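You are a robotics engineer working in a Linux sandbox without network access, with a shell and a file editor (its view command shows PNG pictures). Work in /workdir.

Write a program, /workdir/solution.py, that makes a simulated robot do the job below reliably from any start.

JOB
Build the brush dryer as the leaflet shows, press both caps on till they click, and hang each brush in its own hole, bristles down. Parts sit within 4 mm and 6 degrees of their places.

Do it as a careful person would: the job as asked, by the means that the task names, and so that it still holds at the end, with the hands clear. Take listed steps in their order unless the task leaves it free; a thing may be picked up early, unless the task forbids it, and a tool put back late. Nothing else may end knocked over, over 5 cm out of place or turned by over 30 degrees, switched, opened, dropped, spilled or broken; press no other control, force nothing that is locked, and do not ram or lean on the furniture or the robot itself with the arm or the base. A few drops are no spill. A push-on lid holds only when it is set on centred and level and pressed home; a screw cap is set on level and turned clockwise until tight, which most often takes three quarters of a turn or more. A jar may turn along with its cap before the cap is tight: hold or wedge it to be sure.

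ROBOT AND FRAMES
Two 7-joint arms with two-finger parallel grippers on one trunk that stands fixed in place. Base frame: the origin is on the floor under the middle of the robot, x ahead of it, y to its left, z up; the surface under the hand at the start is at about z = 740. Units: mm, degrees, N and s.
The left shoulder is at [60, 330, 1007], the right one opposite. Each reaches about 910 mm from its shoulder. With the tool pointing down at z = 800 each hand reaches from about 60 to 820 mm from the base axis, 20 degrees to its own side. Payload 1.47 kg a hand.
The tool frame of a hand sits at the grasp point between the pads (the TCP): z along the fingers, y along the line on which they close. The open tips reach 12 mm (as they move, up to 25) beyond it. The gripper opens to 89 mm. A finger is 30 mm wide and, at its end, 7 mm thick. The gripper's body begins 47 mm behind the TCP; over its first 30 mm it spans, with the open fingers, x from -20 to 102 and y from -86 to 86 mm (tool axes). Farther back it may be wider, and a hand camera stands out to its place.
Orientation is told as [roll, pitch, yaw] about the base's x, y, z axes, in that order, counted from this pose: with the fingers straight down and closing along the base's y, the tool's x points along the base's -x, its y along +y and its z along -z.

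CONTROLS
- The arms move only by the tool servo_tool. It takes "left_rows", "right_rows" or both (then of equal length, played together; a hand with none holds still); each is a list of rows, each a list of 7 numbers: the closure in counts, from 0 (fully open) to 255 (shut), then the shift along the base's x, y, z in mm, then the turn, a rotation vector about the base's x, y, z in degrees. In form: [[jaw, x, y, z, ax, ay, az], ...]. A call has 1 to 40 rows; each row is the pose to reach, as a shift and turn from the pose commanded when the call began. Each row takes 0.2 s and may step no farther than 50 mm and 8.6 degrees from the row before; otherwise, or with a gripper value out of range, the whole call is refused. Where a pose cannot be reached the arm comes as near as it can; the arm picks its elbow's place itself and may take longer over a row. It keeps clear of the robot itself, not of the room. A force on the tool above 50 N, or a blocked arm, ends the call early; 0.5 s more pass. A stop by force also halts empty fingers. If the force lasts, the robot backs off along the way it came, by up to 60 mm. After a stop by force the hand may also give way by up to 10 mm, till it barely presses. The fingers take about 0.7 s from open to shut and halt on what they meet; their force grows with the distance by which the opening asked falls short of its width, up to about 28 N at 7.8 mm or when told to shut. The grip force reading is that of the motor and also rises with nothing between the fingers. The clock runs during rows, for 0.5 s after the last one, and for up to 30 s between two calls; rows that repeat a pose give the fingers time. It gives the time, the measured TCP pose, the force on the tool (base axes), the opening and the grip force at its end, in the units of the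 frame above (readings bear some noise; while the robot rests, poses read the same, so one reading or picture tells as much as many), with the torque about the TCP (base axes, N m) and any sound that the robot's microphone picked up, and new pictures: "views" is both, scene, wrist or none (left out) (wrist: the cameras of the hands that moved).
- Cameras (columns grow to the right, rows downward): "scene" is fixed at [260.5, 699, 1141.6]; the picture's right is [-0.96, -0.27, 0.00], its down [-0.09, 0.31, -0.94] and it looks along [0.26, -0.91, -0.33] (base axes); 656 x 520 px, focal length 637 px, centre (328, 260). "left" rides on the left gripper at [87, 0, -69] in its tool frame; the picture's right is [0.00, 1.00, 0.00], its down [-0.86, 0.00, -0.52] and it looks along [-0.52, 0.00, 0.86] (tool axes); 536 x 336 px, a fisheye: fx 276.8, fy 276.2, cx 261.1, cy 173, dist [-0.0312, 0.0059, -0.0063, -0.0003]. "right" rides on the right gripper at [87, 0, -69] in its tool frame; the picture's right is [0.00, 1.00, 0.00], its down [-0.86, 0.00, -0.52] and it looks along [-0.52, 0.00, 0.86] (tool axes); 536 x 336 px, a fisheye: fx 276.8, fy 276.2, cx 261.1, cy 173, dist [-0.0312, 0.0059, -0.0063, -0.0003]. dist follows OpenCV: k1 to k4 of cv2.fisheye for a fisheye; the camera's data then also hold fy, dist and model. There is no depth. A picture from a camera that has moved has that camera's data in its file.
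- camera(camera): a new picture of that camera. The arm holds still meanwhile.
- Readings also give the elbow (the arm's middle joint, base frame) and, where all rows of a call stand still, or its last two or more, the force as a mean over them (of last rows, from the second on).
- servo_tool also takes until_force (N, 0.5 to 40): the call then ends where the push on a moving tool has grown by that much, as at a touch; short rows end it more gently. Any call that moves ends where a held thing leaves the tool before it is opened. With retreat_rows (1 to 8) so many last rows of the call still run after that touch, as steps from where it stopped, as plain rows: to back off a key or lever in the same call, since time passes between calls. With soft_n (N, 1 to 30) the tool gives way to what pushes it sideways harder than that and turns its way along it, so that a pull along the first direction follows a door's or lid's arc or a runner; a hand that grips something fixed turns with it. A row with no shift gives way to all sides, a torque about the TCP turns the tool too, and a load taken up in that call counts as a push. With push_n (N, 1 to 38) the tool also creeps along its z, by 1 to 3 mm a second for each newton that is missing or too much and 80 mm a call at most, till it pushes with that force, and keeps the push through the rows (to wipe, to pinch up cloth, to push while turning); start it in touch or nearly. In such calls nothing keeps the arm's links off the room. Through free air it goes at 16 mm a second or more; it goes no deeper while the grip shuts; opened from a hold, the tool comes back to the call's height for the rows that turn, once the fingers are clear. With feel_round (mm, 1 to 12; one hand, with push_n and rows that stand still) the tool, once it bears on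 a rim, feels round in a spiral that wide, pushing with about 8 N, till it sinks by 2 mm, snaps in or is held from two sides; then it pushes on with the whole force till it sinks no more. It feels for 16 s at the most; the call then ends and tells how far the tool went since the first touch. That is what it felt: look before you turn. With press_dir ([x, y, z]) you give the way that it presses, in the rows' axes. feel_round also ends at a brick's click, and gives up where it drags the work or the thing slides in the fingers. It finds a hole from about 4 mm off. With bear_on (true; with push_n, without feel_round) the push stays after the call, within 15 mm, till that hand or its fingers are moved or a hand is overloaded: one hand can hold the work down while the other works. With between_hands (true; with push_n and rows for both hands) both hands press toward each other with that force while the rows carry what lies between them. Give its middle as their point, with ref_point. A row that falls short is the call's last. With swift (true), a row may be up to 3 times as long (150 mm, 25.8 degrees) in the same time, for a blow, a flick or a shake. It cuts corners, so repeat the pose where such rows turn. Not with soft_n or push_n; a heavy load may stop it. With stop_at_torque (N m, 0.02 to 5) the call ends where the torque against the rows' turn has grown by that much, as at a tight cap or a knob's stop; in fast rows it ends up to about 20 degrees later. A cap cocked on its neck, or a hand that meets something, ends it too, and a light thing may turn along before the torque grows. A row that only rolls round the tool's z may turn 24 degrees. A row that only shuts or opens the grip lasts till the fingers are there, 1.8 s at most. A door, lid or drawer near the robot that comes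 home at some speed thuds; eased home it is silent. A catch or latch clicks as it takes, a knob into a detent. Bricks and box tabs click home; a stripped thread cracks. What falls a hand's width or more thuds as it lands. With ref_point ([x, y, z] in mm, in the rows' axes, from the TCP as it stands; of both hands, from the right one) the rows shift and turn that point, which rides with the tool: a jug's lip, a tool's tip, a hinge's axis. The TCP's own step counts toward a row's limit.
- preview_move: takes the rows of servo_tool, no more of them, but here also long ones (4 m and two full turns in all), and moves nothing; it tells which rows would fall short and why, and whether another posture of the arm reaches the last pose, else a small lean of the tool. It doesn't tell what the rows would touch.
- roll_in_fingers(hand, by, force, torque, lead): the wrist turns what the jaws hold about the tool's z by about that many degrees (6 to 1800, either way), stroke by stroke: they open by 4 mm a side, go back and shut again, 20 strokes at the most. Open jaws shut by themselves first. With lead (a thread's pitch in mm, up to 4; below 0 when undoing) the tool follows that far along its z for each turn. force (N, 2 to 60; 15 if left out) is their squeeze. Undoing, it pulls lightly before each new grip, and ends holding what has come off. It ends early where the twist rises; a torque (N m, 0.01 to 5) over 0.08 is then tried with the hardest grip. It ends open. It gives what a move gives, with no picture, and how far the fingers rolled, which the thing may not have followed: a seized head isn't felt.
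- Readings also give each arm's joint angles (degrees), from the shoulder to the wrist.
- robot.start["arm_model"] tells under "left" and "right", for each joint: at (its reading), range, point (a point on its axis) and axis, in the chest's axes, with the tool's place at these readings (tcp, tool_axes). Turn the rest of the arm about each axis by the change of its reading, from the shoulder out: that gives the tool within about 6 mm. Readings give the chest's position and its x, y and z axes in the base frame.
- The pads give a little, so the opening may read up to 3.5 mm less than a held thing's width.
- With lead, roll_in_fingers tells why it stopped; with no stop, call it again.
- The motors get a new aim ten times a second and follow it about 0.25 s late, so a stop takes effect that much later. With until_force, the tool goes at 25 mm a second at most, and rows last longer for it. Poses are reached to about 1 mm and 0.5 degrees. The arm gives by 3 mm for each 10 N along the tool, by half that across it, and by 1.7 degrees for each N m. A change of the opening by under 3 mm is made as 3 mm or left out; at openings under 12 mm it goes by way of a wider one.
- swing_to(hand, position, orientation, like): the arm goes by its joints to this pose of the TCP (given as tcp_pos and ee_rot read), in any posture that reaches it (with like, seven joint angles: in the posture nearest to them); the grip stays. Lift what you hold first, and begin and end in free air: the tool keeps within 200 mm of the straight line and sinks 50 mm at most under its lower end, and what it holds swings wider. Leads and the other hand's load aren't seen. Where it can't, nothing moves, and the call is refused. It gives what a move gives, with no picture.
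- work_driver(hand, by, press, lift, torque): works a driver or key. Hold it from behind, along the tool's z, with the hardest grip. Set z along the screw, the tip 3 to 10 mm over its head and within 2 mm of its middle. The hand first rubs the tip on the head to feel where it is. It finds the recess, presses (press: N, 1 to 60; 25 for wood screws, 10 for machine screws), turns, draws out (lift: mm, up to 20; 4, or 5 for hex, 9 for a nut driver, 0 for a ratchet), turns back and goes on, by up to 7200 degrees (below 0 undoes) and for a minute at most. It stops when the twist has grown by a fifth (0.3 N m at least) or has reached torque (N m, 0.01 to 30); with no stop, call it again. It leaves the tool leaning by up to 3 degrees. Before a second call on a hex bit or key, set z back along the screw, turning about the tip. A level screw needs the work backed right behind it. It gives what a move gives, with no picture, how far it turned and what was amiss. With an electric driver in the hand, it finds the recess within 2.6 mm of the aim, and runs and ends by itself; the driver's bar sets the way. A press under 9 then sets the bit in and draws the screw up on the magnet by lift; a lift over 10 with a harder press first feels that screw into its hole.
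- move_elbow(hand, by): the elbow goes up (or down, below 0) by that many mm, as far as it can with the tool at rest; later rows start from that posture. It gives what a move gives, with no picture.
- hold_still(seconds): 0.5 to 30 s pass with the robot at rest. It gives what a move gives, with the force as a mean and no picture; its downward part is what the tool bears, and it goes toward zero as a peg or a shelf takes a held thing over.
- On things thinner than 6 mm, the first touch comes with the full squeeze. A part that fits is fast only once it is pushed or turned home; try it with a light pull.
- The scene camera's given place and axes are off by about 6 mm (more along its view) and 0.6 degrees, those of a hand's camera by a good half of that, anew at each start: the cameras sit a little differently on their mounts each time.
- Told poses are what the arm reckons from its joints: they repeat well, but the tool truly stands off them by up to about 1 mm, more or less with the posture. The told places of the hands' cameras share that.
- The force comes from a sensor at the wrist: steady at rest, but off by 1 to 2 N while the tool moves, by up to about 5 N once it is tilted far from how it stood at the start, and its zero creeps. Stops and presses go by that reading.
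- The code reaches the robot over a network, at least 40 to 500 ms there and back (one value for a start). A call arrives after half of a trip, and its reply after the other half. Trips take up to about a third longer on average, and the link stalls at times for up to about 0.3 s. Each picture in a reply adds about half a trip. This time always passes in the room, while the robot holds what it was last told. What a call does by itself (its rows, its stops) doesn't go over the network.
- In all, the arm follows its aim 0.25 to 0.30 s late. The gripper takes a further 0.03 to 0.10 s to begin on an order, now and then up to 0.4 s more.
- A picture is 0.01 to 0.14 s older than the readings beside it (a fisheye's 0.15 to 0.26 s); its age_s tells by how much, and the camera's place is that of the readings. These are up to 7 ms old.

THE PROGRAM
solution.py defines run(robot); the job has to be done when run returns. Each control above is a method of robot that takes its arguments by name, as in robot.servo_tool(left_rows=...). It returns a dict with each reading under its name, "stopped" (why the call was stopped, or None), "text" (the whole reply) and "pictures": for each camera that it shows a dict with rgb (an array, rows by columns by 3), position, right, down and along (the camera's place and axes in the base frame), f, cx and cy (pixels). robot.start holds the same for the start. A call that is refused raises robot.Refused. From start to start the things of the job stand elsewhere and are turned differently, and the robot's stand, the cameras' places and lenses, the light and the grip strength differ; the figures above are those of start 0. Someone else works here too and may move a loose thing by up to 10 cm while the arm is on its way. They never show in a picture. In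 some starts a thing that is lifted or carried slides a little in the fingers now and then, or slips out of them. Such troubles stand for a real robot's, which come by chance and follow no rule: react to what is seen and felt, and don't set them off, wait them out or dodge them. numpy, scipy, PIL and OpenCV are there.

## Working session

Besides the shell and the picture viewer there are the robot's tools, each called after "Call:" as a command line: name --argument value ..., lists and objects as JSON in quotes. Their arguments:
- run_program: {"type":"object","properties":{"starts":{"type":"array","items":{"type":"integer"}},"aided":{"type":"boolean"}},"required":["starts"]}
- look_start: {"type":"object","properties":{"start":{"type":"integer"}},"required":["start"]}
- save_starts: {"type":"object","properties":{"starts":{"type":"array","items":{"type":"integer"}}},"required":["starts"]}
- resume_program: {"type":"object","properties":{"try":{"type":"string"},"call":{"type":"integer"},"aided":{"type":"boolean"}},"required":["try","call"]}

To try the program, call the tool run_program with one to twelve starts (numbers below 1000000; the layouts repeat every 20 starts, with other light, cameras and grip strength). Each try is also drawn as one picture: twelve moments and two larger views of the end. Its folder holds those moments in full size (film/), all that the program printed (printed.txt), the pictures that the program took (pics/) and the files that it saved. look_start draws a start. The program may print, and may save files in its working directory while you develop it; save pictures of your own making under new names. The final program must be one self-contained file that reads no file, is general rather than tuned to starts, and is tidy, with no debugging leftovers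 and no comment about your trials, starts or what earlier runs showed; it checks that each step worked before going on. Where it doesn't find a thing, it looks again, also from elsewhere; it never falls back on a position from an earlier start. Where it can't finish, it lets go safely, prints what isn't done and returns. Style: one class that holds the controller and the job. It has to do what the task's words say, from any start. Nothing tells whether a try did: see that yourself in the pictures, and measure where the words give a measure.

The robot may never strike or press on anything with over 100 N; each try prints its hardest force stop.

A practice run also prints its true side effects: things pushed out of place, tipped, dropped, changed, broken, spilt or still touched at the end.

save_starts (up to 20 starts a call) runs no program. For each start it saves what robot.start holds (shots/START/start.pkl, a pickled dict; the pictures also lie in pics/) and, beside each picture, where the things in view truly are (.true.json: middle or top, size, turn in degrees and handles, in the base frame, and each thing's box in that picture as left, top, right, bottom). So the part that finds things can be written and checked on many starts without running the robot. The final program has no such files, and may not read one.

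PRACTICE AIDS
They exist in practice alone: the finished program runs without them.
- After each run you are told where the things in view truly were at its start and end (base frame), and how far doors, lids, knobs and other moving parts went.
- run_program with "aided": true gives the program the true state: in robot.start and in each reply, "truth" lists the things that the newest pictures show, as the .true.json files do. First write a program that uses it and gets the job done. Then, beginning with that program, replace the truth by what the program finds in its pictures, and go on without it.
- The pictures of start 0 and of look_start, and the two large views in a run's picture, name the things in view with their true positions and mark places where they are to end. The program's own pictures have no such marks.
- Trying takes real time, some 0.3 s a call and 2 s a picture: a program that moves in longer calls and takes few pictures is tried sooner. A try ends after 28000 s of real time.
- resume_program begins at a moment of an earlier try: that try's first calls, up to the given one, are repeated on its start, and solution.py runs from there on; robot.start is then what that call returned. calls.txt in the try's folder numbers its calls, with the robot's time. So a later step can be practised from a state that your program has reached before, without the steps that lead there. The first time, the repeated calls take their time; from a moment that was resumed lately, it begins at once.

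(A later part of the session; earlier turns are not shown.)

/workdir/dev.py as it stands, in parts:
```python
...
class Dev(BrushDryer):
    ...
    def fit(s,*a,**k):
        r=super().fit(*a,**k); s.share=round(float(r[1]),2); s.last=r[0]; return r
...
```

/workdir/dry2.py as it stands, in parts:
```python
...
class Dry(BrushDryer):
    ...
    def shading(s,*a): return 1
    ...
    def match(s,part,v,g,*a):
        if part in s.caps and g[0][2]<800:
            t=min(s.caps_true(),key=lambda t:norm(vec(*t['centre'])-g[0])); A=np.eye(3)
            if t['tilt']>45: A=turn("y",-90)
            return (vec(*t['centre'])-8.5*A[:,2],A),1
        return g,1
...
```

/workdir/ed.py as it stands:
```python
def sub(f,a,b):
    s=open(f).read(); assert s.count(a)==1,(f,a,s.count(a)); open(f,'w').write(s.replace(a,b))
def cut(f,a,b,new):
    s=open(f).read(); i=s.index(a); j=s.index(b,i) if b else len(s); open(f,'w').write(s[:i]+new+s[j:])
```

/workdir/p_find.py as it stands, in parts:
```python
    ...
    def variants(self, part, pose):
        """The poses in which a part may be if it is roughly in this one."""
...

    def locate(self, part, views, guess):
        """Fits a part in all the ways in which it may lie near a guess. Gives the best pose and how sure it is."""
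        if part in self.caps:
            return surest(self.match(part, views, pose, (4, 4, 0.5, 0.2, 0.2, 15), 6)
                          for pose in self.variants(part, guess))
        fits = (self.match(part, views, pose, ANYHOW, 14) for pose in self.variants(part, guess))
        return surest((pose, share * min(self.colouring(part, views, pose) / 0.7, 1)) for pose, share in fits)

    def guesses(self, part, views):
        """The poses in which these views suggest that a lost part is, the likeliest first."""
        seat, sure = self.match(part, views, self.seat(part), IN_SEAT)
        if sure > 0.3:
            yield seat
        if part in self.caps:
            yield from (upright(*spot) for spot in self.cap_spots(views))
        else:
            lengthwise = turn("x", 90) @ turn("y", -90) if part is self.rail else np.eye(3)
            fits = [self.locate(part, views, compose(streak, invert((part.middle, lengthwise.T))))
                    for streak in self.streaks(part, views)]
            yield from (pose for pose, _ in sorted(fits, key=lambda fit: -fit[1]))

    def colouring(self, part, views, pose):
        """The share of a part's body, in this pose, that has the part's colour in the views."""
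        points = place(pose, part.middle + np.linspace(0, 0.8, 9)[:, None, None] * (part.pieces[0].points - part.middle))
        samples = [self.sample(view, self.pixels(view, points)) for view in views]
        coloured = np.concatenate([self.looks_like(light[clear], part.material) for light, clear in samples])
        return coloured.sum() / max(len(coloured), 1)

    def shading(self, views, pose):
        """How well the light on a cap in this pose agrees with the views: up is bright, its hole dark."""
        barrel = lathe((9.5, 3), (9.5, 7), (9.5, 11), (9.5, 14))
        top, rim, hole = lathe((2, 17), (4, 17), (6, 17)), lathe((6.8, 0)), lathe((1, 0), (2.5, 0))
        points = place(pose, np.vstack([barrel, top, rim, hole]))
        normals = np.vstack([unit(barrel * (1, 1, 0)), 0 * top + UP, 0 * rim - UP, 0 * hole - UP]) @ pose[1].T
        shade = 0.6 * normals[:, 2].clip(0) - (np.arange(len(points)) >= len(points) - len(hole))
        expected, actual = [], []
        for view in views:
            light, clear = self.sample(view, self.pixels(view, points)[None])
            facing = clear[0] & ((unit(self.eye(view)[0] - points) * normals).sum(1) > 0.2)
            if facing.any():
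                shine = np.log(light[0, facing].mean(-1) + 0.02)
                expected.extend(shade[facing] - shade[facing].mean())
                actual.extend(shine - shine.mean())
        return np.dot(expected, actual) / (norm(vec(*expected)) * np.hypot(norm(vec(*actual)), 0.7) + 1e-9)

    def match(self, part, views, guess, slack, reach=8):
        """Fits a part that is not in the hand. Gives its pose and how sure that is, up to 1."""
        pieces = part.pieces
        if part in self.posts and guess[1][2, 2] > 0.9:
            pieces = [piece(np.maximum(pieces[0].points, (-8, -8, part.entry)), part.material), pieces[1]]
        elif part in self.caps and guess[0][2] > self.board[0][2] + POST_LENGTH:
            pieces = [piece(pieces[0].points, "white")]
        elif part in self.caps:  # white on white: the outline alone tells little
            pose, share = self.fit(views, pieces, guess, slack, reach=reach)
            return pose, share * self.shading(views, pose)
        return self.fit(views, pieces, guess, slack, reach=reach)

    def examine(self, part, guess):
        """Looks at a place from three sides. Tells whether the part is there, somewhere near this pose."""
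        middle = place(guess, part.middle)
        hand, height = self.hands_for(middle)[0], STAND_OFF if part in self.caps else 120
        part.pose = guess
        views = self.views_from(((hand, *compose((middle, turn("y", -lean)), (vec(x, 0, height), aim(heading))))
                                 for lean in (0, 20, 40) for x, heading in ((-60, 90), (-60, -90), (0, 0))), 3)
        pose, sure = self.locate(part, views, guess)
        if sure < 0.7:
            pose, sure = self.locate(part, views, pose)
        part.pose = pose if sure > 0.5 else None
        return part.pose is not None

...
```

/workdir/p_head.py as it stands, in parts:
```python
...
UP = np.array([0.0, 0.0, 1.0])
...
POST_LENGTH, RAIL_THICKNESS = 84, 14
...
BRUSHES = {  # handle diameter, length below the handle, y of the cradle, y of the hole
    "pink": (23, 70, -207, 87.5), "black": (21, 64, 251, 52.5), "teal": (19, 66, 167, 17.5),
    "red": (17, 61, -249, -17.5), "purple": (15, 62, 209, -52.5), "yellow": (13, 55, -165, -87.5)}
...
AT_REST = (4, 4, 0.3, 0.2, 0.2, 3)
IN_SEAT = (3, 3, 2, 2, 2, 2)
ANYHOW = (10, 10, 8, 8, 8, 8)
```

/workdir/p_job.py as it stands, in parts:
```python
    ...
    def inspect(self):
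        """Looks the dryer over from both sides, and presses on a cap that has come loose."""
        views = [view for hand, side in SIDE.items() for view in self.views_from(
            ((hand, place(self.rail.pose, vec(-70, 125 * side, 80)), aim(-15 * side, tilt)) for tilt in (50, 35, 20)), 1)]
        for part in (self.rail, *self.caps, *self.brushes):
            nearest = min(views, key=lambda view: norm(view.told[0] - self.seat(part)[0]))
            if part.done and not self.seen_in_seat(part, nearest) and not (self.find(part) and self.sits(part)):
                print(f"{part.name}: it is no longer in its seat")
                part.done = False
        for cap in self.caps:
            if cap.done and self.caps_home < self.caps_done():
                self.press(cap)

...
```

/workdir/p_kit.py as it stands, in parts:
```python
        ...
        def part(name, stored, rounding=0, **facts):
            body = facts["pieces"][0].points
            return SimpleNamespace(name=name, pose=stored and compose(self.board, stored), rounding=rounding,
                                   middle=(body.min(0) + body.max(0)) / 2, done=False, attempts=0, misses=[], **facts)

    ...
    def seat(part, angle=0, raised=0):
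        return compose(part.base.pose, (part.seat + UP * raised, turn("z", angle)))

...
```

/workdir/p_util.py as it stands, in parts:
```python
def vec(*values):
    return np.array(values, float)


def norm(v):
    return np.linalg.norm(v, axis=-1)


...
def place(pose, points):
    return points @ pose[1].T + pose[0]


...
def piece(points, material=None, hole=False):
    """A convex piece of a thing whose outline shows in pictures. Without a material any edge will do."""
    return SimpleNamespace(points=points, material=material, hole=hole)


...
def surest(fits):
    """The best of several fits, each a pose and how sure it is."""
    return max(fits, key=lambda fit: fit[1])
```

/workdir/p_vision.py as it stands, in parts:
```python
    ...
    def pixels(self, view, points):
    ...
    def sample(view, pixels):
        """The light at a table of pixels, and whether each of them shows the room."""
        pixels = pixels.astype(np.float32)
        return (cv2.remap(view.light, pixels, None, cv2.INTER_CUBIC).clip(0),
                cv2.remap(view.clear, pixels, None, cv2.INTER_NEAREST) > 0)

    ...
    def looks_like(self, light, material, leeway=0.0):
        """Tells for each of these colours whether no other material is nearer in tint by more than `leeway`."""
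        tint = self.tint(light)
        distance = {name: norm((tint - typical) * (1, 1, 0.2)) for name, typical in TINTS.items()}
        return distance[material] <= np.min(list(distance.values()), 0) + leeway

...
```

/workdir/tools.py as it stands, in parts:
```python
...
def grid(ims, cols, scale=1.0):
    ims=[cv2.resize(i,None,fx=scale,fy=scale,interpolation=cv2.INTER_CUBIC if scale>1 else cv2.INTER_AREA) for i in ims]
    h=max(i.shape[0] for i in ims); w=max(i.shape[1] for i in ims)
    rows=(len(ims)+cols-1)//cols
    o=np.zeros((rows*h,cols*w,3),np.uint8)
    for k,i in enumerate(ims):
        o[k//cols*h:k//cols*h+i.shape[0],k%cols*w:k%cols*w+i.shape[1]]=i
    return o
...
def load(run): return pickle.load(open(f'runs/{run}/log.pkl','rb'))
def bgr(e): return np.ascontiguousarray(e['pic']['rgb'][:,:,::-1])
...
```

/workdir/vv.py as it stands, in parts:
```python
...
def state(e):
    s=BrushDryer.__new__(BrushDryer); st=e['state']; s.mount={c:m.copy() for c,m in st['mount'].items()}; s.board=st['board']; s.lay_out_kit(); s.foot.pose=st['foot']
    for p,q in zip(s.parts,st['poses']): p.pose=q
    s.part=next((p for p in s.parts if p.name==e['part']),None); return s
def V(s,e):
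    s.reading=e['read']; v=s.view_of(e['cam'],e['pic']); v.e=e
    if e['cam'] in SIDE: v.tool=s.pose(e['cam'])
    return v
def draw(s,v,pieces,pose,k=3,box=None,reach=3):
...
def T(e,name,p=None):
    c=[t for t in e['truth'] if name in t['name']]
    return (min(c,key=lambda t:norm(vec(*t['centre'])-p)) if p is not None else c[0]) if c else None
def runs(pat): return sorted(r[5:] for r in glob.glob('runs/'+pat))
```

```bash
cd /workdir && ls runs | tail -12; grep -n "black" runs/033_start156/full.txt | head -40; echo; tail -60 runs/033_start156/full.txt | cut -c1-220
```

```text
032_start122
032_start129
033_start140
033_start141
033_start142
033_start143
033_start145
033_start147
033_start151
033_start153
033_start156
033_start158
50:[271 395.4] ===== black brush
51:[271 395.4] plan black brush ('left', 11, array([-16. ,   0. ,  43.4]), array([ 1., -0., -0.]), array([-0.,  0., -1.]), array([ 1. ,  0.2, -0. ]))
52:[279 407.9] base black brush left 0.76 moved [-0.9  0.7 -0. ] err [-0.6  0.1  0.4] tilt 0 rel [53.8  0.6 90.3] [-0.1  0.1  0.3]
53:[284 415.7] match black brush 0.72 moved [-0.7 -0.4 -0.1] err [ 0.2 -0.9 -0. ] tilt 90 in seat 
54:[296 434.4] grip black brush 0.79 slid [-0.6  0.4  0.6] turn [-0.  -0.1  0.1] err [ 0.  -0.6  0.1] tilt 0
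56:[305 448.8] match black brush 0.82 moved [ 1.  -0.1 -1. ] err [ 1.7 -0.7 -0.5] tilt 0 in seat [ 1.4 -0.3 -0.8]
111:[693 1087.5] match black brush 0.31 moved [-1.7  0.  -0.3] err [ 60.2  17.1 104.1] tilt 95 in seat [-0.7  0.4 -0.7]

[305 448.8] match black brush 0.82 moved [ 1.  -0.1 -1. ] err [ 1.7 -0.7 -0.5] tilt 0 in seat [ 1.4 -0.3 -0.8]
[305 448.8] ===== teal brush
[305 448.8] plan teal brush ('left', 11, array([-15. ,   5.5,  43.4]), array([ 0.9, -0.3, -0. ]), array([-0. , -0.3, -0.9]), array([ 1. ,  0.2, -0. ]))
[311 457.9] base teal brush left 0.67 moved [ 0.3 -0.4  0. ] err [-0.3 -0.3  0.4] tilt 0 rel [54.   0.2 90.4] [-0.1  0.1  0.3]
[316 465.3] match teal brush 0.9 moved [-0.5 -0.7  0. ] err [ 0.4 -1.2  0. ] tilt 90 in seat 
[326 486.2]      >> heard: thud
[326 486.2] TROUBLE RuntimeError: DROP from [-28.  51. 210.]
[326 486.2] ===== teal brush
[367 539.8] board True 0.92 [519.   44.3 748. ] [ 0.   0.  -0.1] {'left': array([ 0.8, -1.9, -1.5,  0.1,  0. ,  0. ]), 'right': array([ 1.1, -1.5, -6. , -0.1, -0.1,  0.1]), 'scene': array([0., 0., 0., 0., 0., 0.])}
[382 571.6] examine teal brush True [0.91] (array([-56. , 129.2,   9.5]), array([-0.8,  0.7, -0. ]), '[-0.1  0.   0.3] tilt 90')
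[382 571.6]   lies [(array([-68., 140.,   9.]), -131.0, 90)] found
[382 571.6] plan teal brush ('left', 11, array([-17.9,   1.6,  43.5]), array([ 1. , -0.1, -0. ]), array([ 0., -0., -1.]), array([ 1. ,  0.1, -0. ]))
[386 578.6] base teal brush left 0.7 moved [-0.7 -0.1  0. ] err [-0.7 -0.6  0.4] tilt 0 rel [53.4  0.1 90.4] [-0.1  0.1  0.2]
[391 586.6] match teal brush 0.97 moved [ 0.6  0.3 -0. ] err [0.4 0.3 0.3] tilt 90 in seat 
[402 602.5] grip teal brush 0.82 slid [0.1 0.4 0.5] turn [ 0.  -0.1  0.1] err [ 0.1 -0.4 -0.4] tilt 0
[404 610.0] lower -1.0 F [2.4, 0.7, -3.9] off goal [ 0.1 -0.2 -0. ]
[411 617.3] match teal brush 0.81 moved [ 1.7 -0.4 -0.4] err [ 2.2 -0.8 -1. ] tilt 0 in seat [ 1.8 -0.7 -1.3]
[411 617.3] ===== red brush
[411 617.3] plan red brush ('right', 11, array([-16. ,   0. ,  43.4]), array([ 1., -0., -0.]), array([-0.,  0., -1.]), array([ 1. ,  0.1, -0. ]))
[420 631.2] base red brush right 0.61 moved [ 1.1 -0.8  0. ] err [ 0.5 -1.3  0.4] tilt 0 rel [54.5 -0.6 90.4] [-0.1  0.1 -0. ]
[425 637.2] match red brush 0.84 moved [ 0.2 -0.3  0. ] err [ 0.4 -0.9  0. ] tilt 90 in seat 
[436 656.7] TROUBLE RuntimeError: DROP from [ 55. -18. 186.]
[437 658.5] ===== red brush
[482 715.8] board True 0.94 [519.   44.4 748. ] [ 0.   0.  -0.1] {'left': array([ 0.8, -1.9, -1.5,  0.1,  0. ,  0. ]), 'right': array([ 1.1, -1.5, -6. , -0.1, -0.1,  0.1]), 'scene': array([0., 0., 0., 0., 0., 0.])}
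[494 740.5] examine red brush False [0.35, 0.39] False
[505 757.2] examine red brush True [0.61, 0.7] (array([ 55. , -18.8, 104.7]), array([ 0., -0.,  1.]), '[ 1.3 -1.6  0.2] tilt 2')
[505 757.2]   lies [(array([ 54., -17., 123.]), 58.0, 2)] found
[505 757.2] ===== purple brush
[505 757.2] plan purple brush ('left', 11, array([-16. ,   0. ,  43.4]), array([ 1., -0., -0.]), array([-0.,  0., -1.]), array([ 1. ,  0.2, -0. ]))
[513 770.3] base purple brush left 0.51 moved [1.4 0.7 0. ] err [ 1.9 -1.5  0.4] tilt 0 rel [55.9  0.1 90.4] [-0.1  0.1 -0.5]
[518 777.8] match purple brush 0.88 moved [-1.  -2.2 -0. ] err [ 0.3 -0.6 -0. ] tilt 90 in seat 
[531 797.9] grip purple brush 0.86 slid [-0.3  0.4  0.6] turn [ 0.  -0.4  0.4] err [-0.3  0.2  0.1] tilt 0
[533 805.1] lower -0.5 F [2.4, 1.1, -2.8] off goal [ 0.7  0.2 -0. ]
[570 905.3] RATTLE purple brush 95
[570 905.3] match purple brush 0.88 moved [-0.4 -1.1 -0.6] err [ 2.   0.2 -0.7] tilt 0 in seat [ 0.4 -0.9 -1.2]
[570 905.3] ===== yellow brush
[570 905.3] plan yellow brush ('right', 11, array([-15. ,  -5.5,  43.4]), array([ 0.9,  0.3, -0. ]), array([-0. ,  0.3, -0.9]), array([ 1., -0., -0.]))
[578 918.1] base yellow brush right 0.53 moved [-0.9 -1.6  0. ] err [ 1.  -1.1  0.4] tilt 0 rel [54.9 -1.5 90.4] [-0.1  0.1 -0.3]
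[583 924.4] match yellow brush 0.9 moved [ 0.3 -1.  -0. ] err [ 0.7 -0.6 -0. ] tilt 90 in seat 
[590 937.2]      >> heard: thud
[590 937.2] TROUBLE RuntimeError: DROP from [ -41. -153.  137.]
[591 938.9] ===== yellow brush
[632 991.6] board True 0.92 [519.3  43.5 748. ] [ 0.   0.  -0.2] {'left': array([ 0.8, -1.9, -1.5,  0.1,  0. ,  0. ]), 'right': array([ 1.1, -1.5, -6. , -0.1, -0.1,  0.1]), 'scene': array([0., 0., 0., 0., 0., 0.])}
[644 1018.0] examine yellow brush True [0.94] (array([ -47.3, -162.3,   12.7]), array([ 1. , -0.1,  0.1]), '[ 1.2 -0.4 -0.7] tilt 83')
[644 1018.0]   lies [(array([ -27., -164.,   16.]), -92.0, 83)] found
[644 1018.0] plan yellow brush ('right', 11, array([-15.4,  -4.1,  58.4]), array([ 1. ,  0.3, -0. ]), array([ 0.1,  0.3, -0.9]), array([ 1. , -0.1, -0. ]))
[647 1022.3] base yellow brush right 0.5 moved [-0.1  1.2  0. ] err [ 1.2 -1.   0.4] tilt 0 rel [54.8 -0.4 90.4] [-0.1  0.1 -0.2]
[651 1026.5] match yellow brush 0.92 moved [ 0.4  0.2 -0. ] err [ 1.6 -0.2 -0.7] tilt 83 in seat 
[664 1045.3] grip yellow brush 0.88 slid [-0.5  0.1  0.1] turn [-0.  -0.3 -0.4] err [ 1.5 -0.9  1.2] tilt 1
[666 1052.0] lower 1.1 F [0.5, 0.4, 0.4] off goal [ 0.7  0.2 -0. ]
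[673 1059.3] match yellow brush 0.89 moved [ 0.3 -0.1 -0.4] err [ 2.1 -0.6  1.8] tilt 0 in seat [ 1.2 -0.1  0.7]
[693 1087.5] match rail 0.42 moved [-0.7  0.4 -1.2] err [ 0.4 -0.6 -0.8] tilt 0 in seat [-0.5 -0.3 -0.7]
[693 1087.5] match left cap 1.0 moved [ 0.5  0.5 -1. ] err [ 0.6 -0.2 -1.4] tilt 0 in seat [ 0.3  0.4 -1.9]
[693 1087.5] match right cap 0.97 moved [ 0.1  0.4 -0.4] err [ 1.7 -0.4 -0.2] tilt 0 in seat [1.2 0.3 1.9]
[693 1087.5] match pink brush 0.82 moved [-0.9 -0.8 -1.7] err [ 1.  -0.9 -0.3] tilt 0 in seat [ 0.7 -0.8 -0.5]
[693 1087.5] match black brush 0.31 moved [-1.7  0.  -0.3] err [ 60.2  17.1 104.1] tilt 95 in seat [-0.7  0.4 -0.7]
[693 1087.5] match teal brush 0.76 moved [-0.7 -0.5 -0.3] err [ 0.7 -2.4 -1.3] tilt 0 in seat [ 0.4 -1.  -0.7]
[693 1087.5] match red brush 0.85 moved [-0.1  1.8 -0.3] err [ 1.2 -0.7  0.9] tilt 0 in seat [0.8 0.6 1.4]
[693 1087.5] match purple brush 0.83 moved [ 0.   1.9 -0.2] err [ 2.2  0.9 -0.9] tilt 0 in seat [1.7 1.2 0.5]
[693 1087.5] match yellow brush 0.88 moved [-0.2  0.5 -0.7] err [ 1.8 -0.1  1.1] tilt 0 in seat [1.5 0.2 2.3]
```

```bash
cd /workdir && grep -n "cap" runs/033_start142/full.txt | cut -c1-200 | head -40; cat vv.py
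```

```text
23:[134 200.0] ===== left cap
24:[146 220.2] examine left cap True [0.72] (array([-150.3,  198.8,    1.6]), array([-1., -0.,  0.]), '[-0.6 -0.4  0.4] tilt 90')
25:[146 220.2] plan left cap ('left', 11, array([-18.,   0.,  17.]), array([ 1., -0., -0.]), array([ 0.,  0., -1.]), array([ 1. ,  0.1, -0. ]))
26:[151 235.1] base left cap left 0.83 moved [ 0.6 -0.4  0. ] err [-0.1 -0.8  0.6] tilt 0 rel [54.7 -0.8 90.7] [-0.   0.2  0.1]
27:[156 243.6] match left cap -0.06 moved [ 0.3  0.3 -0. ] err [-0.4 -0.2  0.4] tilt 90 in seat 
29:[156 243.6] ===== left cap
30:[168 265.6] examine left cap True [0.78] (array([-150.1,  198.7,    1.8]), array([-1., -0., -0.]), '[-0.5 -0.3  0.6] tilt 90')
31:[168 265.6] plan left cap ('left', 11, array([-18.,   0.,  17.]), array([ 1., -0., -0.]), array([ 0.,  0., -1.]), array([ 1. ,  0.1, -0. ]))
32:[173 279.8] base left cap left 0.86 moved [0.1 0.1 0. ] err [-0.1 -0.7  0.6] tilt 0 rel [54.8 -0.7 90.7] [-0.   0.2  0.1]
33:[178 288.2] match left cap -0.11 moved [-0.1  0.  -0. ] err [-0.6 -0.3  0.6] tilt 90 in seat 
35:[178 288.2] ===== left cap
36:[190 310.1] examine left cap True [0.78] (array([-150.2,  198.2,    1.7]), array([-1.,  0., -0.]), '[-0.5 -0.5  0.5] tilt 90')
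37:[190 310.1] plan left cap ('left', 11, array([-18.,   0.,  17.]), array([ 1., -0., -0.]), array([ 0., -0., -1.]), array([ 1. ,  0.1, -0. ]))
38:[195 324.7] base left cap left 0.82 moved [-0.1  0.   0. ] err [-0.2 -0.7  0.6] tilt 0 rel [54.7 -0.7 90.7] [-0.   0.2  0.2]
39:[200 333.2] match left cap -0.1 moved [-0.2  0.6 -0. ] err [-0.7 -0.   0.5] tilt 90 in seat 
41:[200 333.2] ===== left cap
42:[213 356.2] examine left cap True [0.8] (array([-150.3,  198.7,    1.8]), array([-1., -0., -0.]), '[-0.7 -0.3  0.6] tilt 90')
43:[213 356.2] plan left cap ('right', 11, array([-18.,   0.,  17.]), array([ 1., -0., -0.]), array([ 0.,  0., -1.]), array([ 1.,  0., -0.]))
44:[221 376.5] base left cap right 0.93 moved [-0.3  0.5  0. ] err [-0.5 -0.2  0.6] tilt 0 rel [54.4 -0.2 90.7] [-0.   0.2  0.2]
45:[227 392.0] match left cap -0.13 moved [ 0.1  0.  -0. ] err [-0.6 -0.4  0.6] tilt 90 in seat 
47:[228 394.3] ===== left cap
48:[244 421.7] examine left cap True [0.79] (array([-150. ,  198.6,    1.7]), array([-1.,  0., -0.]), '[-0.4 -0.3  0.6] tilt 90')
49:[244 421.7] plan left cap ('right', 11, array([-18.,   0.,  17.]), array([ 1., -0., -0.]), array([ 0., -0., -1.]), array([ 1. , -0.1, -0. ]))
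50:[252 441.5] base left cap right 0.94 moved [ 0.  -0.1  0. ] err [-0.5 -0.2  0.6] tilt 0 rel [54.4 -0.3 90.8] [-0.   0.2  0.1]
51:[258 457.0] match left cap -0.06 moved [-0.1 -0.1 -0. ] err [-0.5 -0.5  0.5] tilt 90 in seat 
53:[259 459.3] ===== left cap
54:[275 486.8] examine left cap True [0.79] (array([-150.2,  198.7,    1.6]), array([-1., -0., -0.]), '[-0.6 -0.5  0.5] tilt 90')
55:[275 486.8] plan left cap ('right', 11, array([-18.,   0.,  17.]), array([ 1., -0., -0.]), array([ 0.,  0., -1.]), array([ 1.,  0., -0.]))
56:[283 506.8] base left cap right 0.91 moved [-0.2 -0.   0. ] err [-0.7 -0.2  0.6] tilt 0 rel [54.2 -0.3 90.8] [-0.   0.2  0.1]
57:[289 522.3] match left cap -0.07 moved [ 0.1  0.  -0. ] err [-0.5 -0.5  0.5] tilt 90 in seat 
59:[290 524.5] ===== left cap
60:[306 551.7] examine left cap True [0.77] (array([-150.3,  198.8,    1.5]), array([-1., -0.,  0.]), '[-0.6 -0.5  0.4] tilt 90')
61:[306 551.7] plan left cap ('right', 11, array([-18.,   0.,  17.]), array([ 1., -0., -0.]), array([ 0.,  0., -1.]), array([ 1. , -0.1, -0. ]))
62:[314 571.4] base left cap right 0.95 moved [0.2 0.1 0.1] err [-0.5 -0.2  0.7] tilt 0 rel [54.3 -0.2 90.8] [-0.   0.2  0.2]
63:[320 585.6] match left cap -0.03 moved [ 0.2  0.1 -0. ] err [-0.4 -0.4  0.4] tilt 90 in seat 
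65:[321 587.9] ===== left cap
66:[337 614.6] examine left cap True [0.77] (array([-150.1,  198.7,    1.6]), array([-1., -0., -0.]), '[-0.5 -0.3  0.5] tilt 90')
67:[337 614.6] plan left cap ('right', 11, array([-18.,   0.,  17.]), array([ 1., -0., -0.]), array([ 0.,  0., -1.]), array([ 1. , -0.1, -0. ]))
68:[345 634.8] base left cap right 0.92 moved [-0.1 -0.   0. ] err [-0.6 -0.2  0.7] tilt 0 rel [54.2 -0.2 90.9] [-0.   0.2  0.2]
69:[351 650.3] match left cap -0.11 moved [-0.1 -0.1 -0. ] err [-0.5 -0.5  0.4] tilt 90 in seat 
from tools import *
import glob,time,sys
exec(''.join(open(f).read() for f in ('p_head.py','p_util.py','p_motion.py','p_kit.py','p_plan.py','p_vision.py','p_find.py','p_job.py')))
np.set_printoptions(linewidth=200,suppress=True,precision=1)
def state(e):
    s=BrushDryer.__new__(BrushDryer); st=e['state']; s.mount={c:m.copy() for c,m in st['mount'].items()}; s.board=st['board']; s.lay_out_kit(); s.foot.pose=st['foot']
    for p,q in zip(s.parts,st['poses']): p.pose=q
    s.part=next((p for p in s.parts if p.name==e['part']),None); return s
def V(s,e):
    s.reading=e['read']; v=s.view_of(e['cam'],e['pic']); v.e=e
    if e['cam'] in SIDE: v.tool=s.pose(e['cam'])
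    return v
def draw(s,v,pieces,pose,k=3,box=None,reach=3):
    im=bgr(v.e).copy(); im[v.clear==0]=im[v.clear==0]*.7+np.array([60,0,0]); im=cv2.resize(im,None,fx=k,fy=k,interpolation=cv2.INTER_CUBIC); A=[]
    for p in pieces:
        _,u,n=s.outline(v,p,pose); A.append(u)
        for q in u: cv2.circle(im,tuple(np.int32(((q+.5)*k-.5).round()).tolist()),1,(0,0,255),-1)
        for q in s.edges(v,p,pose,reach).pixels: cv2.circle(im,tuple(np.int32(((q+.5)*k-.5).round()).tolist()),1,(0,255,0),-1)
    if box:
        A=np.vstack(A).clip(0,v.clear.shape[::-1]); c=(A.min(0)+A.max(0))/2*k; return cv2.getRectSubPix(im,box,tuple(c.tolist()))
    return im
def T(e,name,p=None):
    c=[t for t in e['truth'] if name in t['name']]
    return (min(c,key=lambda t:norm(vec(*t['centre'])-p)) if p is not None else c[0]) if c else None
def runs(pat): return sorted(r[5:] for r in glob.glob('runs/'+pat))
```

```bash
cd /workdir && cat tools.py | head -30; cat > z1.py <<'E'
from vv import *
L=load('033_start142')
ims=[]
for e in L:
    if e['tag']=='take' and e['part']=='left cap':
        s=state(e); v=V(s,e); p=s.part
        pose,share=s.fit([v],p.pieces,p.pose,AT_REST)
        print(e['n'],e['cam'],share,s.shading([v],pose))
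        ims.append(draw(s,v,p.pieces,pose,k=5,box=(330,330)))
L=load('033_start156')
for e in L[-3:]:
    if e['tag']=='inspect' and e['cam']=='left':
        s=state(e); v=V(s,e); p=s.brushes[1]
        pose,share=s.match(p,[v],p.pose,IN_SEAT); print(share,s.colouring(p,[v],pose))
        cv2.imwrite('v/b.png',draw(s,v,p.pieces,pose,k=2))
cv2.imwrite('v/a.png',np.hstack([ims[0],ims[3],ims[4]]))
E
python3 z1.py
```

```text
import cv2, numpy as np, pickle, json
def grid(ims, cols, scale=1.0):
    ims=[cv2.resize(i,None,fx=scale,fy=scale,interpolation=cv2.INTER_CUBIC if scale>1 else cv2.INTER_AREA) for i in ims]
    h=max(i.shape[0] for i in ims); w=max(i.shape[1] for i in ims)
    rows=(len(ims)+cols-1)//cols
    o=np.zeros((rows*h,cols*w,3),np.uint8)
    for k,i in enumerate(ims):
        o[k//cols*h:k//cols*h+i.shape[0],k%cols*w:k%cols*w+i.shape[1]]=i
    return o
def truth(s):
    d={}
    for c in ('left','right','scene'):
        for t in json.load(open(f'shots/{s}/pics/000_{c}.true.json'))['things']:
            d[(t['name'],tuple(t['centre']))]=t
    return list(d.values())
def load(run): return pickle.load(open(f'runs/{run}/log.pkl','rb'))
def bgr(e): return np.ascontiguousarray(e['pic']['rgb'][:,:,::-1])
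from scipy.spatial.transform import Rotation as Rot
class Cam:
    def __init__(s,pic,corr=None):
        s.pic=pic; s.c=np.array(pic['position'],float)
        M=np.array([pic['right'],pic['down'],pic['along']],float).T
        u,_,vt=np.linalg.svd(M); s.R=u@vt
        if corr is not None:
            s.c=s.c+s.R@corr[:3]; s.R=s.R@Rot.from_rotvec(corr[3:],degrees=True).as_matrix()
        s.fish='dist' in pic
    def proj(s,P):
        q=(np.asarray(P,float)-s.c)@s.R; p=s.pic
        if not s.fish: return np.stack([p['cx']+p['f']*q[...,0]/q[...,2],p['cy']+p['f']*q[...,1]/q[...,2]],-1)
        r=np.hypot(q[...,0],q[...,1])+1e-9; t=np.arctan2(r,q[...,2]); k=p['dist']; t2=t*t
156 left 1.0 -0.0605294326789225
178 left 1.0 -0.10518477265116605
200 left 1.0 -0.10250132741049288
227 right 0.9428571428571428 -0.1426284124563742
258 right 0.9714285714285714 -0.0648807840973548
289 right 0.9428571428571428 -0.07907984863893759
320 right 0.9428571428571428 -0.03001900181788773
351 right 0.9714285714285714 -0.11109537159121255
0.3064516129032258 0.002777777777777778
```

View /workdir/v/a.png

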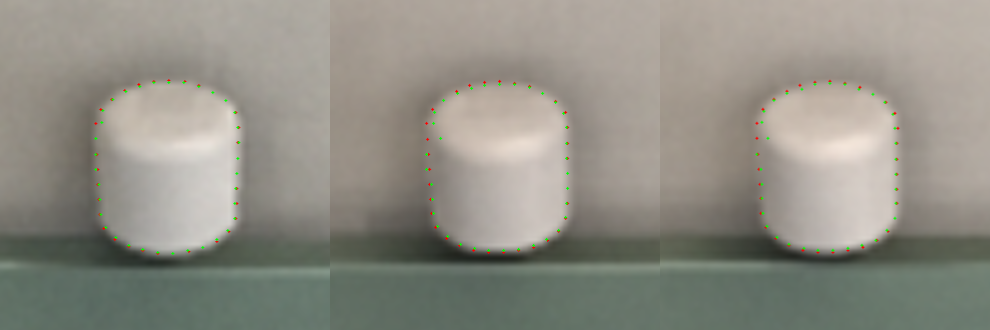

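View /workdir/v/b.png

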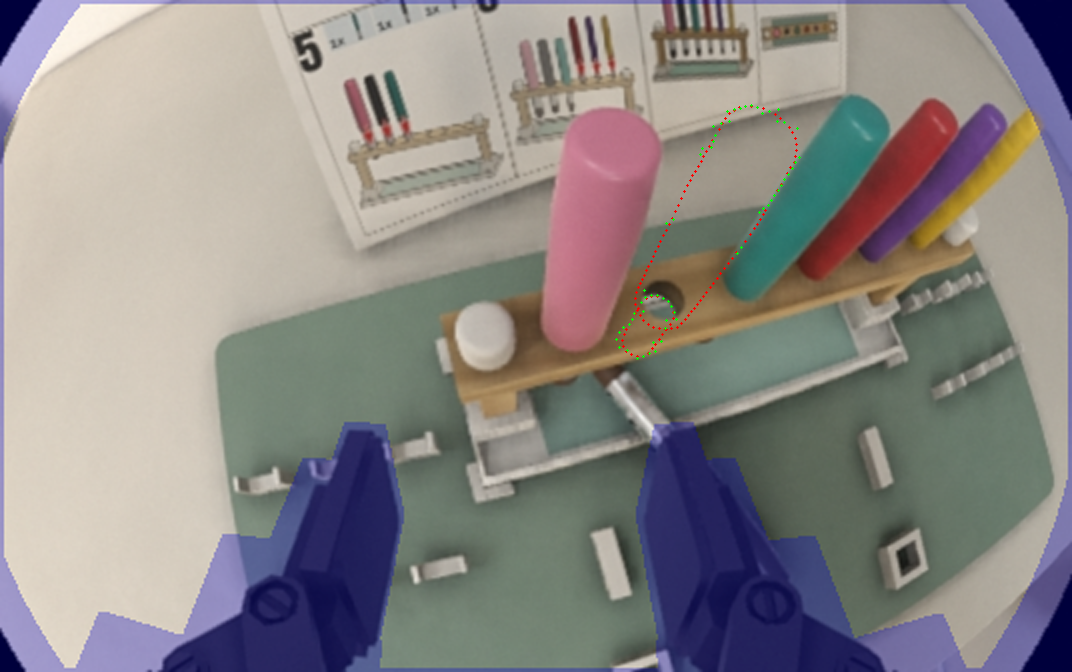

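```bash
cd /workdir && cat > z2.py <<'E'
from vv import *
L=load('033_start156')
last=None
for e in L:
    t=T(e,'black') if e['truth'] else None
    if t and e['n']>300:
        c=vec(*t['centre'])
        if last is None or norm(c-last)>1.5: print(e['n'],e['read']['time'],e['tag'],e['part'],c,t['tilt'])
        last=c
E
python3 z2.py; sed -n 535,575p runs/033_start156/calls.txt | cut -c1-150 | head -8; grep -n "heard" runs/033_start156/full.txt
```

```text
303 447.4 confirm black brush [572.  98. 869.] 0
446 670.2 survey red brush [572.  96. 869.] 1
450 674.9 survey red brush [514.  76. 764.] 95
543 826.5 confirm purple brush [512.  80. 764.] 95
535 808.6 s servo_tool
536 809.9 s servo_tool
537 811.0 s hold_still
538 811.2 s camera
539 812.5 s hold_still
540 812.6 s camera
541 825.4 s hold_still
542 826.5 s hold_still
31:[182 263.6]      >> heard: snap
41:[234 344.6]      >> heard: snap
61:[326 486.2]      >> heard: thud
95:[590 937.2]      >> heard: thud
```

```bash
cd /workdir && sed -n 428,452p runs/033_start156/calls.txt | cut -c1-150; cat > z3.py <<'E'
from vv import *
L=load('033_start156')
ims=[]
for e in L:
    if 425<e['n']<460:
        print(e['n'],e['tag'],e['cam'],e['read']['left_tcp_pos'],e['read']['right_tcp_pos'],[(t['name'][:6],t['centre'],t['tilt']) for t in e['truth'] if 'brush' in t['name'] and t['centre'][2]>800 or 'black' in t['name']])
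        ims.append(bgr(e))
cv2.imwrite('v/a.png',grid(ims[:6],3,.75))
E
python3 z3.py
```

```text
428 644.0 s servo_tool
429 645.4 s servo_tool
430 646.9 s swing_to
431 648.3 s swing_to
432 649.7 s swing_to
433 651.2 s swing_to
434 652.9 s swing_to
435 654.4 s servo_tool
436 656.7 s servo_tool
437 658.5 s servo_tool
438 660.2 s swing_to
439 661.6 s swing_to
440 663.0 s swing_to
441 664.5 s swing_to
442 666.1 s swing_to
443 667.7 s swing_to
444 669.0 s swing_to
445 670.2 s hold_still
446 670.4 s camera
447 672.1 s swing_to
448 673.7 s swing_to
449 674.9 s hold_still
450 675.0 s camera
451 677.9 s swing_to
452 679.0 s hold_still
446 survey left [499.4, 294.2, 977.9] [430.4, -285.6, 1100.1] [('brush ', [572.0, 44.0, 845.0], 1), ('pink b', [571.0, 132.0, 867.0], 2), ('black ', [572.0, 96.0, 869.0], 1), ('teal c', [572.0, 62.0, 869.0], 1), ('red co', [573.0, 27.0, 871.0], 0)]
450 survey left [478.9, 113.8, 988.0] [430.3, -285.7, 1100.1] [('brush ', [570.0, 44.0, 845.0], 2), ('pink b', [571.0, 131.0, 870.0], 2), ('black ', [514.0, 76.0, 764.0], 95), ('teal c', [569.0, 62.0, 869.0], 2), ('red co', [571.0, 28.0, 871.0], 1)]
453 survey left [479.2, 114.2, 927.9] [430.3, -285.8, 1100.1] [('brush ', [575.0, 45.0, 845.0], 2), ('pink b', [575.0, 134.0, 867.0], 5), ('black ', [514.0, 76.0, 764.0], 95), ('teal c', [575.0, 62.0, 868.0], 3), ('red co', [574.0, 25.0, 871.0], 5)]
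457 survey left [479.1, 114.2, 988.0] [430.3, -285.8, 1100.1] [('brush ', [572.0, 45.0, 845.0], 0), ('pink b', [572.0, 133.0, 866.0], 2), ('black ', [514.0, 76.0, 764.0], 95), ('teal c', [571.0, 65.0, 869.0], 5), ('red co', [572.0, 28.0, 871.0], 0)]
```

```bash
cd /workdir && cp p_*.py old2/ 2>/dev/null; mkdir -p old3 && cp p_*.py old3/; ls runs | cut -d_ -f1 | uniq -c | tr '\n' ' '; cat y2.py | head -40; cat ed.py
```

```text
      1 002       1 003       1 004       1 005       1 006       1 007       1 008       1 009       1 010       6 011      12 012       1 013       1 014       2 015       1 016       2 017       1 018       1 019       1 020      12 021       1 022       2 023      12 024       1 025       1 026       1 027       1 028      12 029      12 030      10 031       4 032      10 033 from vv import *
import json,copy
def plain(run,ref,name,gap=60):
    """log entry from a plain run's picture, with the state of a dev log entry of the same start"""
    cam=name.split('_')[1]; j=json.load(open(f'runs/{run}/pics/{name}.json')); j['rgb']=cv2.imread(f'runs/{run}/pics/{name}.png')[:,:,::-1].copy()
    s=state(ref); s.reading=ref['read']; tp,tR=s.pose(cam); C=lambda p:np.array([p['right'],p['down'],p['along']]).T
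    R=C(j)@C(ref['pic']).T@tR; u,_,vt=np.linalg.svd(R); R=u@vt
    off=vec(*ref['pic']['position'])-place((tp,tR),CAMERA_ON_HAND)
    e=dict(ref); e['pic']=j; e['read']=dict(ref['read']); e['read'][cam+'_tcp_pos']=vec(*j['position'])-off-R@CAMERA_ON_HAND; e['read'][cam+'_ee_rot']=roll_pitch_yaw(R); e['read'][cam+'_finger_gap']=gap
    return e
if __name__=='__main__':
    L=load('032_start102'); ref=[e for e in L if e['tag']=='measure_grip' and 'cap' in e['part']][0]
    e=plain('031_start102',ref,'201_left',ref['read']['left_finger_gap']); s=state(e); v=V(s,e); p=s.part
    exp=compose(v.tool,invert(e['state']['grip'])); print(v.tool[0],V(s,ref).tool[0])
    pose,sh=s.fit([v],p.pieces,exp,(5,.5,5,.5,1.5,.5),v.tool[1],16); print(sh,pose[0]-exp[0])
    ims=[draw(s,v,p.pieces,q,4)[680:1100,830:1250] for q in (exp,pose)]
    pose,sh=s.fit([v],p.pieces,exp,(5,.5,5,.5,15,.5),v.tool[1],16); print(sh,pose[0]-exp[0],pose[1][:,2])
    ims+=[draw(s,v,p.pieces,pose,4)[680:1100,830:1250]]
    ref=[e for e in L if e['tag']=='examine'][0]
    for names,xy in ((('168','173','176'),(409,243)),(('219','225','228'),(414,243)),(('444','448','452'),(395,288)),(('489','493','497'),(395,288))):
        E=[plain('031_start102',ref,n+'_left') for n in names]; s=state(E[0]); vs=[V(s,e) for e in E]; p=s.part
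        G=s.cap_stances(vec(*xy,740)); t=time.time(); F=[s.match(p,vs,g,(4,4,.5,.2,.2,15),6) for g in G]; print(time.time()-t,[round(float(f[1]),2) for f in F]); b=max(F,key=lambda f:f[1]); print(place(b[0],8.5*UP),b[0][1][:,2]*10)
        ims+=[draw(s,v,p.pieces,b[0],5,(420,420)) for v in vs]
    cv2.imwrite('v/a.png',grid(ims,3,.8))
def sub(f,a,b):
    s=open(f).read(); assert s.count(a)==1,(f,a,s.count(a)); open(f,'w').write(s.replace(a,b))
def cut(f,a,b,new):
    s=open(f).read(); i=s.index(a); j=s.index(b,i) if b else len(s); open(f,'w').write(s[:i]+new+s[j:])
```

```bash
cd /workdir && cat > z4.py <<'E'
from vv import *
import collections
R=collections.defaultdict(list)
KEY={'post':'square post','cap':'post cap','rail':'brush rail'}
for run in runs('03[023]_*'):
    try: L=load(run)
    except Exception: continue
    for e in L:
        if e['tag'] not in('confirm','inspect','take','measure_base') or not e['truth']: continue
        try: s=state(e); v=V(s,e)
        except Exception as x: continue
        for c in s.caps: c.material='white'
        if e['tag']=='inspect': ps=[p for p in (s.rail,*s.caps,*s.brushes) if p is s.rail or (p.seat[1]>0)==(e['cam']=='left')]
        else: ps=[s.part]
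        for p in ps:
            if p is None: continue
            kind=p.name.split()[-1]; tag=e['tag']
            g=p.pose if tag!='measure_base' else s.seat(p)
            if g is None: continue
            pose,sh=s.match(p,[v],g,AT_REST if tag=='take' else IN_SEAT)
            if tag=='take' and kind=='cap': pose,sh=s.fit([v],p.pieces,g,AT_REST)
            col=s.colouring(p,[v],pose)
            mid=place(pose,np.mean(p.block,1)); t=T(e,KEY.get(kind,p.name.split()[0]),mid)
            there=bool(t and norm(vec(*t['centre'])-mid)<7)
            R[tag,kind,there].append((round(float(sh),2),round(float(col),2),run,e['n'],p.name))
pickle.dump(dict(R),open('v/seen.pkl','wb'))
for k in sorted(R):
    a=np.array([r[:2] for r in R[k]]); print(k,len(a),'share',np.percentile(a[:,0],(0,5,50,95,100))*100,'col',np.percentile(a[:,1],(0,5,50,95,100))*100)
E
time python3 z4.py
```

```text
('confirm', 'brush', False) 3 share [81.  81.1 82.  87.4 88. ] col [ 99.   99.1 100.  100.  100. ]
('confirm', 'brush', True) 231 share [36. 78. 85. 90. 94.] col [ 87.  98. 100. 100. 100.]
('confirm', 'cap', True) 200 share [ 46.   48.9  97.  100.  100. ] col [100. 100. 100. 100. 100.]
('confirm', 'post', True) 104 share [71. 76. 84. 90. 92.] col [93. 94. 94. 94. 94.]
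('confirm', 'rail', True) 52 share [95. 95. 97. 99. 99.] col [ 88.   88.   91.   99.4 100. ]
('inspect', 'brush', False) 6 share [31.  31.5 41.  70.2 76. ] col [ 0.  0.  8. 99. 99.]
('inspect', 'brush', True) 161 share [ 48.  67.  83.  95. 100.] col [ 82.  95. 100. 100. 100.]
('inspect', 'cap', True) 56 share [  0.  94. 100. 100. 100.] col [  0. 100. 100. 100. 100.]
('inspect', 'rail', True) 56 share [32. 35. 43. 81. 88.] col [ 39.  47.  63.  99. 100.]
('measure_base', 'brush', False) 186 share [16.  18.  23.  40.8 48. ] col [0. 0. 0. 0. 4.]
('measure_base', 'cap', False) 61 share [ 8. 11. 23. 34. 37.] col [ 1.  4. 12. 28. 50.]
('measure_base', 'post', False) 52 share [ 9.  11.6 16.5 22.4 31. ] col [0. 0. 1. 3. 3.]
('measure_base', 'rail', False) 26 share [2. 2. 3. 4. 5.] col [10. 11. 11. 12. 12.]
('take', 'brush', False) 3 share [32.  32.3 35.  41.3 42. ] col [ 9.  11.1 30.  52.5 55. ]
('take', 'brush', True) 195 share [ 57.  65.  88.  95. 100.] col [ 63.  87.  97. 100. 100.]
('take', 'cap', True) 60 share [ 73.  78.  94. 100. 100.] col [ 95.  97. 100. 100. 100.]
('take', 'post', True) 52 share [79. 84. 88. 94. 95.] col [ 97.  97.  97. 100. 100.]
('take', 'rail', True) 26 share [ 98.  98.  99. 100. 100.] col [ 91.  93.  94. 100. 100.]
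real	0m56.046s
user	0m54.179s
sys	0m1.425s
```

```bash
cd /workdir && cat > z5.py <<'E'
from vv import *
R=pickle.load(open('v/seen.pkl','rb'))
for k in (('confirm','brush',False),('inspect','brush',False),('take','brush',False)): print(k,R[k])
for k in (('inspect','cap',True),('inspect','rail',True),('inspect','brush',True),('confirm','brush',True),('confirm','cap',True)): print(k,sorted(R[k],key=lambda r:r[0]*min(r[1]/.7,1))[:5])
for run,n,name in [(r[2],r[3],r[4]) for r in R['confirm','brush',False]]:
    e=[e for e in load(run) if e['n']==n][0]; print(run,n,[(t['name'],t['centre'],t['tilt']) for t in e['truth'] if name.split()[0] in t['name']], place(e['state']['poses'][[p.name for p in state(e).parts].index(name)],17*UP))
E
python3 z5.py
```

```text
('confirm', 'brush', False) [(0.81, 1.0, '030_start65', 1104, 'yellow brush'), (0.82, 0.99, '033_start147', 299, 'black brush'), (0.88, 1.0, '033_start156', 555, 'purple brush')]
('inspect', 'brush', False) [(0.33, 0.12, '030_start60', 904, 'black brush'), (0.47, 0.0, '030_start61', 821, 'black brush'), (0.35, 0.04, '030_start65', 1122, 'black brush'), (0.53, 0.99, '030_start65', 1122, 'teal brush'), (0.76, 0.99, '030_start72', 1006, 'red brush'), (0.31, 0.0, '033_start156', 683, 'black brush')]
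('take', 'brush', False) [(0.35, 0.3, '030_start65', 622, 'black brush'), (0.42, 0.55, '030_start65', 663, 'black brush'), (0.32, 0.09, '030_start65', 694, 'black brush')]
('inspect', 'cap', True) [(0.0, 0.0, '033_start142', 362, 'left cap'), (0.0, 0.0, '033_start142', 373, 'right cap'), (0.94, 1.0, '030_start62', 1056, 'left cap'), (0.94, 1.0, '033_start141', 683, 'right cap'), (0.97, 1.0, '030_start60', 904, 'left cap')]
('inspect', 'rail', True) [(0.32, 0.39, '033_start147', 606, 'rail'), (0.33, 0.46, '033_start153', 790, 'rail'), (0.35, 0.47, '033_start145', 621, 'rail'), (0.35, 0.49, '033_start141', 673, 'rail'), (0.35, 0.49, '033_start158', 834, 'rail')]
('inspect', 'brush', True) [(0.48, 0.98, '032_start129', 282, 'pink brush'), (0.57, 0.85, '030_start68', 887, 'red brush'), (0.58, 0.82, '030_start74', 690, 'red brush'), (0.58, 0.99, '032_start102', 259, 'pink brush'), (0.59, 0.99, '033_start142', 362, 'pink brush')]
('confirm', 'brush', True) [(0.36, 0.92, '033_start141', 374, 'black brush'), (0.65, 0.98, '030_start72', 372, 'black brush'), (0.74, 1.0, '033_start151', 499, 'black brush'), (0.74, 1.0, '033_start151', 501, 'black brush'), (0.75, 1.0, '030_start69', 390, 'black brush')]
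('confirm', 'cap', True) [(0.46, 1.0, '033_start158', 220, 'right cap'), (0.46, 1.0, '033_start158', 222, 'right cap'), (0.47, 1.0, '030_start62', 245, 'left cap'), (0.47, 1.0, '030_start62', 247, 'left cap'), (0.47, 1.0, '030_start69', 178, 'left cap')]
030_start65 1104 [('yellow liner brush', [666.0, -193.0, 874.0], 6)] [ 672.8 -192.8  869.4]
033_start147 299 [('black buffing brush', [472.0, 147.0, 875.0], 2)] [472.  148.3 868. ]
033_start156 555 [('purple blending brush', [581.0, -9.0, 871.0], 9)] [575.2  -7.7 869. ]
```

```bash
cd /workdir && cat > z6.py <<'E'
from vv import *
for run in runs('03[023]_*')+runs('029_*')+runs('024_*')+runs('021_*'):
    try: L=load(run)
    except Exception: continue
    for col in BRUSHES:
        was=False
        for e in L:
            t=next((t for t in e.get('truth') or [] if t['name'].startswith(col)),None)
            if not t: continue
            if e['tag']=='confirm' and e['part'].startswith(col) and t['centre'][2]>855 and t['tilt']<8: was=True
            elif was and t['centre'][2]<840: print(run,col,e['n'],e['tag'],e['part'],t['centre'],t['tilt']); was=False
E
python3 z6.py; grep -c RATTLE runs/0{29,30,32,33}_*/full.txt | awk -F: '{s+=$2} END {print s, NR}'
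```

```text
033_start156 black 450 survey red brush [514.0, 76.0, 764.0] 95
9 38
```

```bash
cd /workdir && cat > e1.py <<'E'
from ed import *
cut('p_find.py','    def locate(','    def guesses(','''    def locate(self, part, views, guess):
        """Fits a part in all the ways in which it may lie near a guess. Gives the best pose and how sure it is."""
        if part not in self.caps:
            return surest(self.match(part, views, pose, ANYHOW, 14) for pose in self.variants(part, guess))
        fits = (self.match(part, views, pose, (4, 4, 0.5, 0.2, 0.2, 15), 6) for pose in self.variants(part, guess))
        return surest((pose, sure if self.aloft(pose) else sure * self.shading(views, pose)) for pose, sure in fits)

''')
cut('p_find.py','    def colouring(','    def shading(','''    def colouring(self, shape, views, pose):
        """The share of a piece, in this pose, that has the piece's colour in the views."""
        middle = shape.points.mean(0)
        points = place(pose, middle + np.linspace(0, 0.8, 9)[:, None, None] * (shape.points - middle))
        samples = [self.sample(view, self.pixels(view, points)) for view in views]
        coloured = np.concatenate([self.looks_like(light[clear], shape.material) for light, clear in samples])
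        return coloured.sum() / max(len(coloured), 1)

''')
sub('p_find.py','''        """How well the light on a cap in this pose agrees with the views: up is bright, its hole dark."""''',
'''        """How well the light on a cap in this pose agrees with the views: up is bright, its hole dark.

        This tells a cap from the white table, where its outline alone says little.
        """''')
cut('p_find.py','    def match(','    def examine(','''    def aloft(self, pose):
        return pose[0][2] > self.board[0][2] + POST_LENGTH

    def match(self, part, views, guess, slack, reach=8):
        """Fits a part that is not in the hand. Gives its pose and how sure that is, up to 1."""
        body, *others = part.pieces
        if part in self.posts and guess[1][2, 2] > 0.9:  # its lower end is in a socket
            body = piece(np.maximum(body.points, (-8, -8, part.entry)), body.material)
        elif part in self.caps and self.aloft(guess):
            body = piece(body.points, "white")
        pose, share = self.fit(views, [body, *others], guess, slack, reach=reach)
        return pose, share * (min(self.colouring(body, views, pose) / 0.7, 1) if body.material else 1)

''')
sub('p_job.py','for part in (self.rail, *self.caps, *self.brushes):','for part in (*self.caps, *self.brushes):')
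E
python3 e1.py; cat y8.py | head -40; cat y5.py
```

```text
from vv import *
D=pickle.load(open('v/lost.pkl','rb')); k=int(sys.argv[1]); only=[int(a) for a in sys.argv[2:]]
for i,o in enumerate(D):
    if (i%2!=k if not only else i not in only): continue
    s=state(o['G'][-1]); p=s.part; p.pose=None; vs=[V(s,e) for e in o['G']]; t=o['t']; c=vec(*t['centre']); t0=time.time(); out=[]
    err=lambda q:norm(place(q,np.mean(p.block,1))-c)
    loc=s.locate; S={}
    def l2(*a): r=loc(*a); S[id(r[0])]=r[1]; return r
    s.locate=l2; G=s.guesses(p,vs); seat=s.match(p,vs,s.seat(p),IN_SEAT)[1]
    xv=[V(s,e) for e in o['X']]; q,su=loc(p,xv,G[0])
    print(i,p.name,f'seat {seat:.2f}',[f'{S.get(id(g),-1):.2f}/{err(g):.0f}' for g in G],f'close {su:.2f}/{err(q):.1f}',f'{time.time()-t0:.0f}s',flush=True)
from y2 import *
D=pickle.load(open('v/capex.pkl','rb'))
L=load('032_start102'); ref=[e for e in L if e['tag']=='examine'][0]
for names,xy,yaw in ((('168','173','176'),(409,243),92),(('219','225','228'),(413,245),92),(('444','448','452'),(384,294),-122+180),(('489','493','497'),(395,288),58),(('543','548','551'),(395,288),58)):
    D.append(dict(run='031_102',G=[plain('031_start102',ref,n+'_left') for n in names],t=dict(centre=[*xy,749],tilt=90,yaw=-yaw+0 if 0 else yaw),mid=vec(*xy,749),some=3))
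rng=np.random.default_rng(0); k=int(sys.argv[1]); n0=0
for i,o in enumerate(D):
    t=o['t']
    if t and t['tilt']<10:
        n0+=1
        if n0%5: continue
    if o['some']==2 or i%2!=k: continue
    s=state(o['G'][0]); vs=[V(s,e) for e in o['G']]; p=s.part
    c=vec(*t['centre']) if t else o['mid']
    if c[2]>800: continue
    a=rng.uniform(0,7); spot=s.ground(place(invert(s.board),c+vec(np.cos(a),np.sin(a),0)*(7 if t else 0)))
    t0=time.time(); F=[s.match(p,vs,g,(4,4,.5,.2,.2,15),6) for d in lattice((0,-5,5),(0,-5,5),(0,)) for g in s.cap_stances(spot+d)]
    b0=max(F[:26],key=lambda f:f[1]); b=max(F,key=lambda f:f[1]); other=max([f for f in F if f[0][1][:,2]@b[0][1][:,2]<.85],key=lambda f:f[1])
    print(o['run'][:3],o['run'][9:],t and (t['tilt'],t['yaw']),'one',round(float(b0[1]),2),'nine',round(float(b[1]),2),'other',round(float(other[1]),2),t and place(b[0],8.5*UP)-c,b[0][1][:,2]*10,f'{time.time()-t0:.0f}s',flush=True)
```

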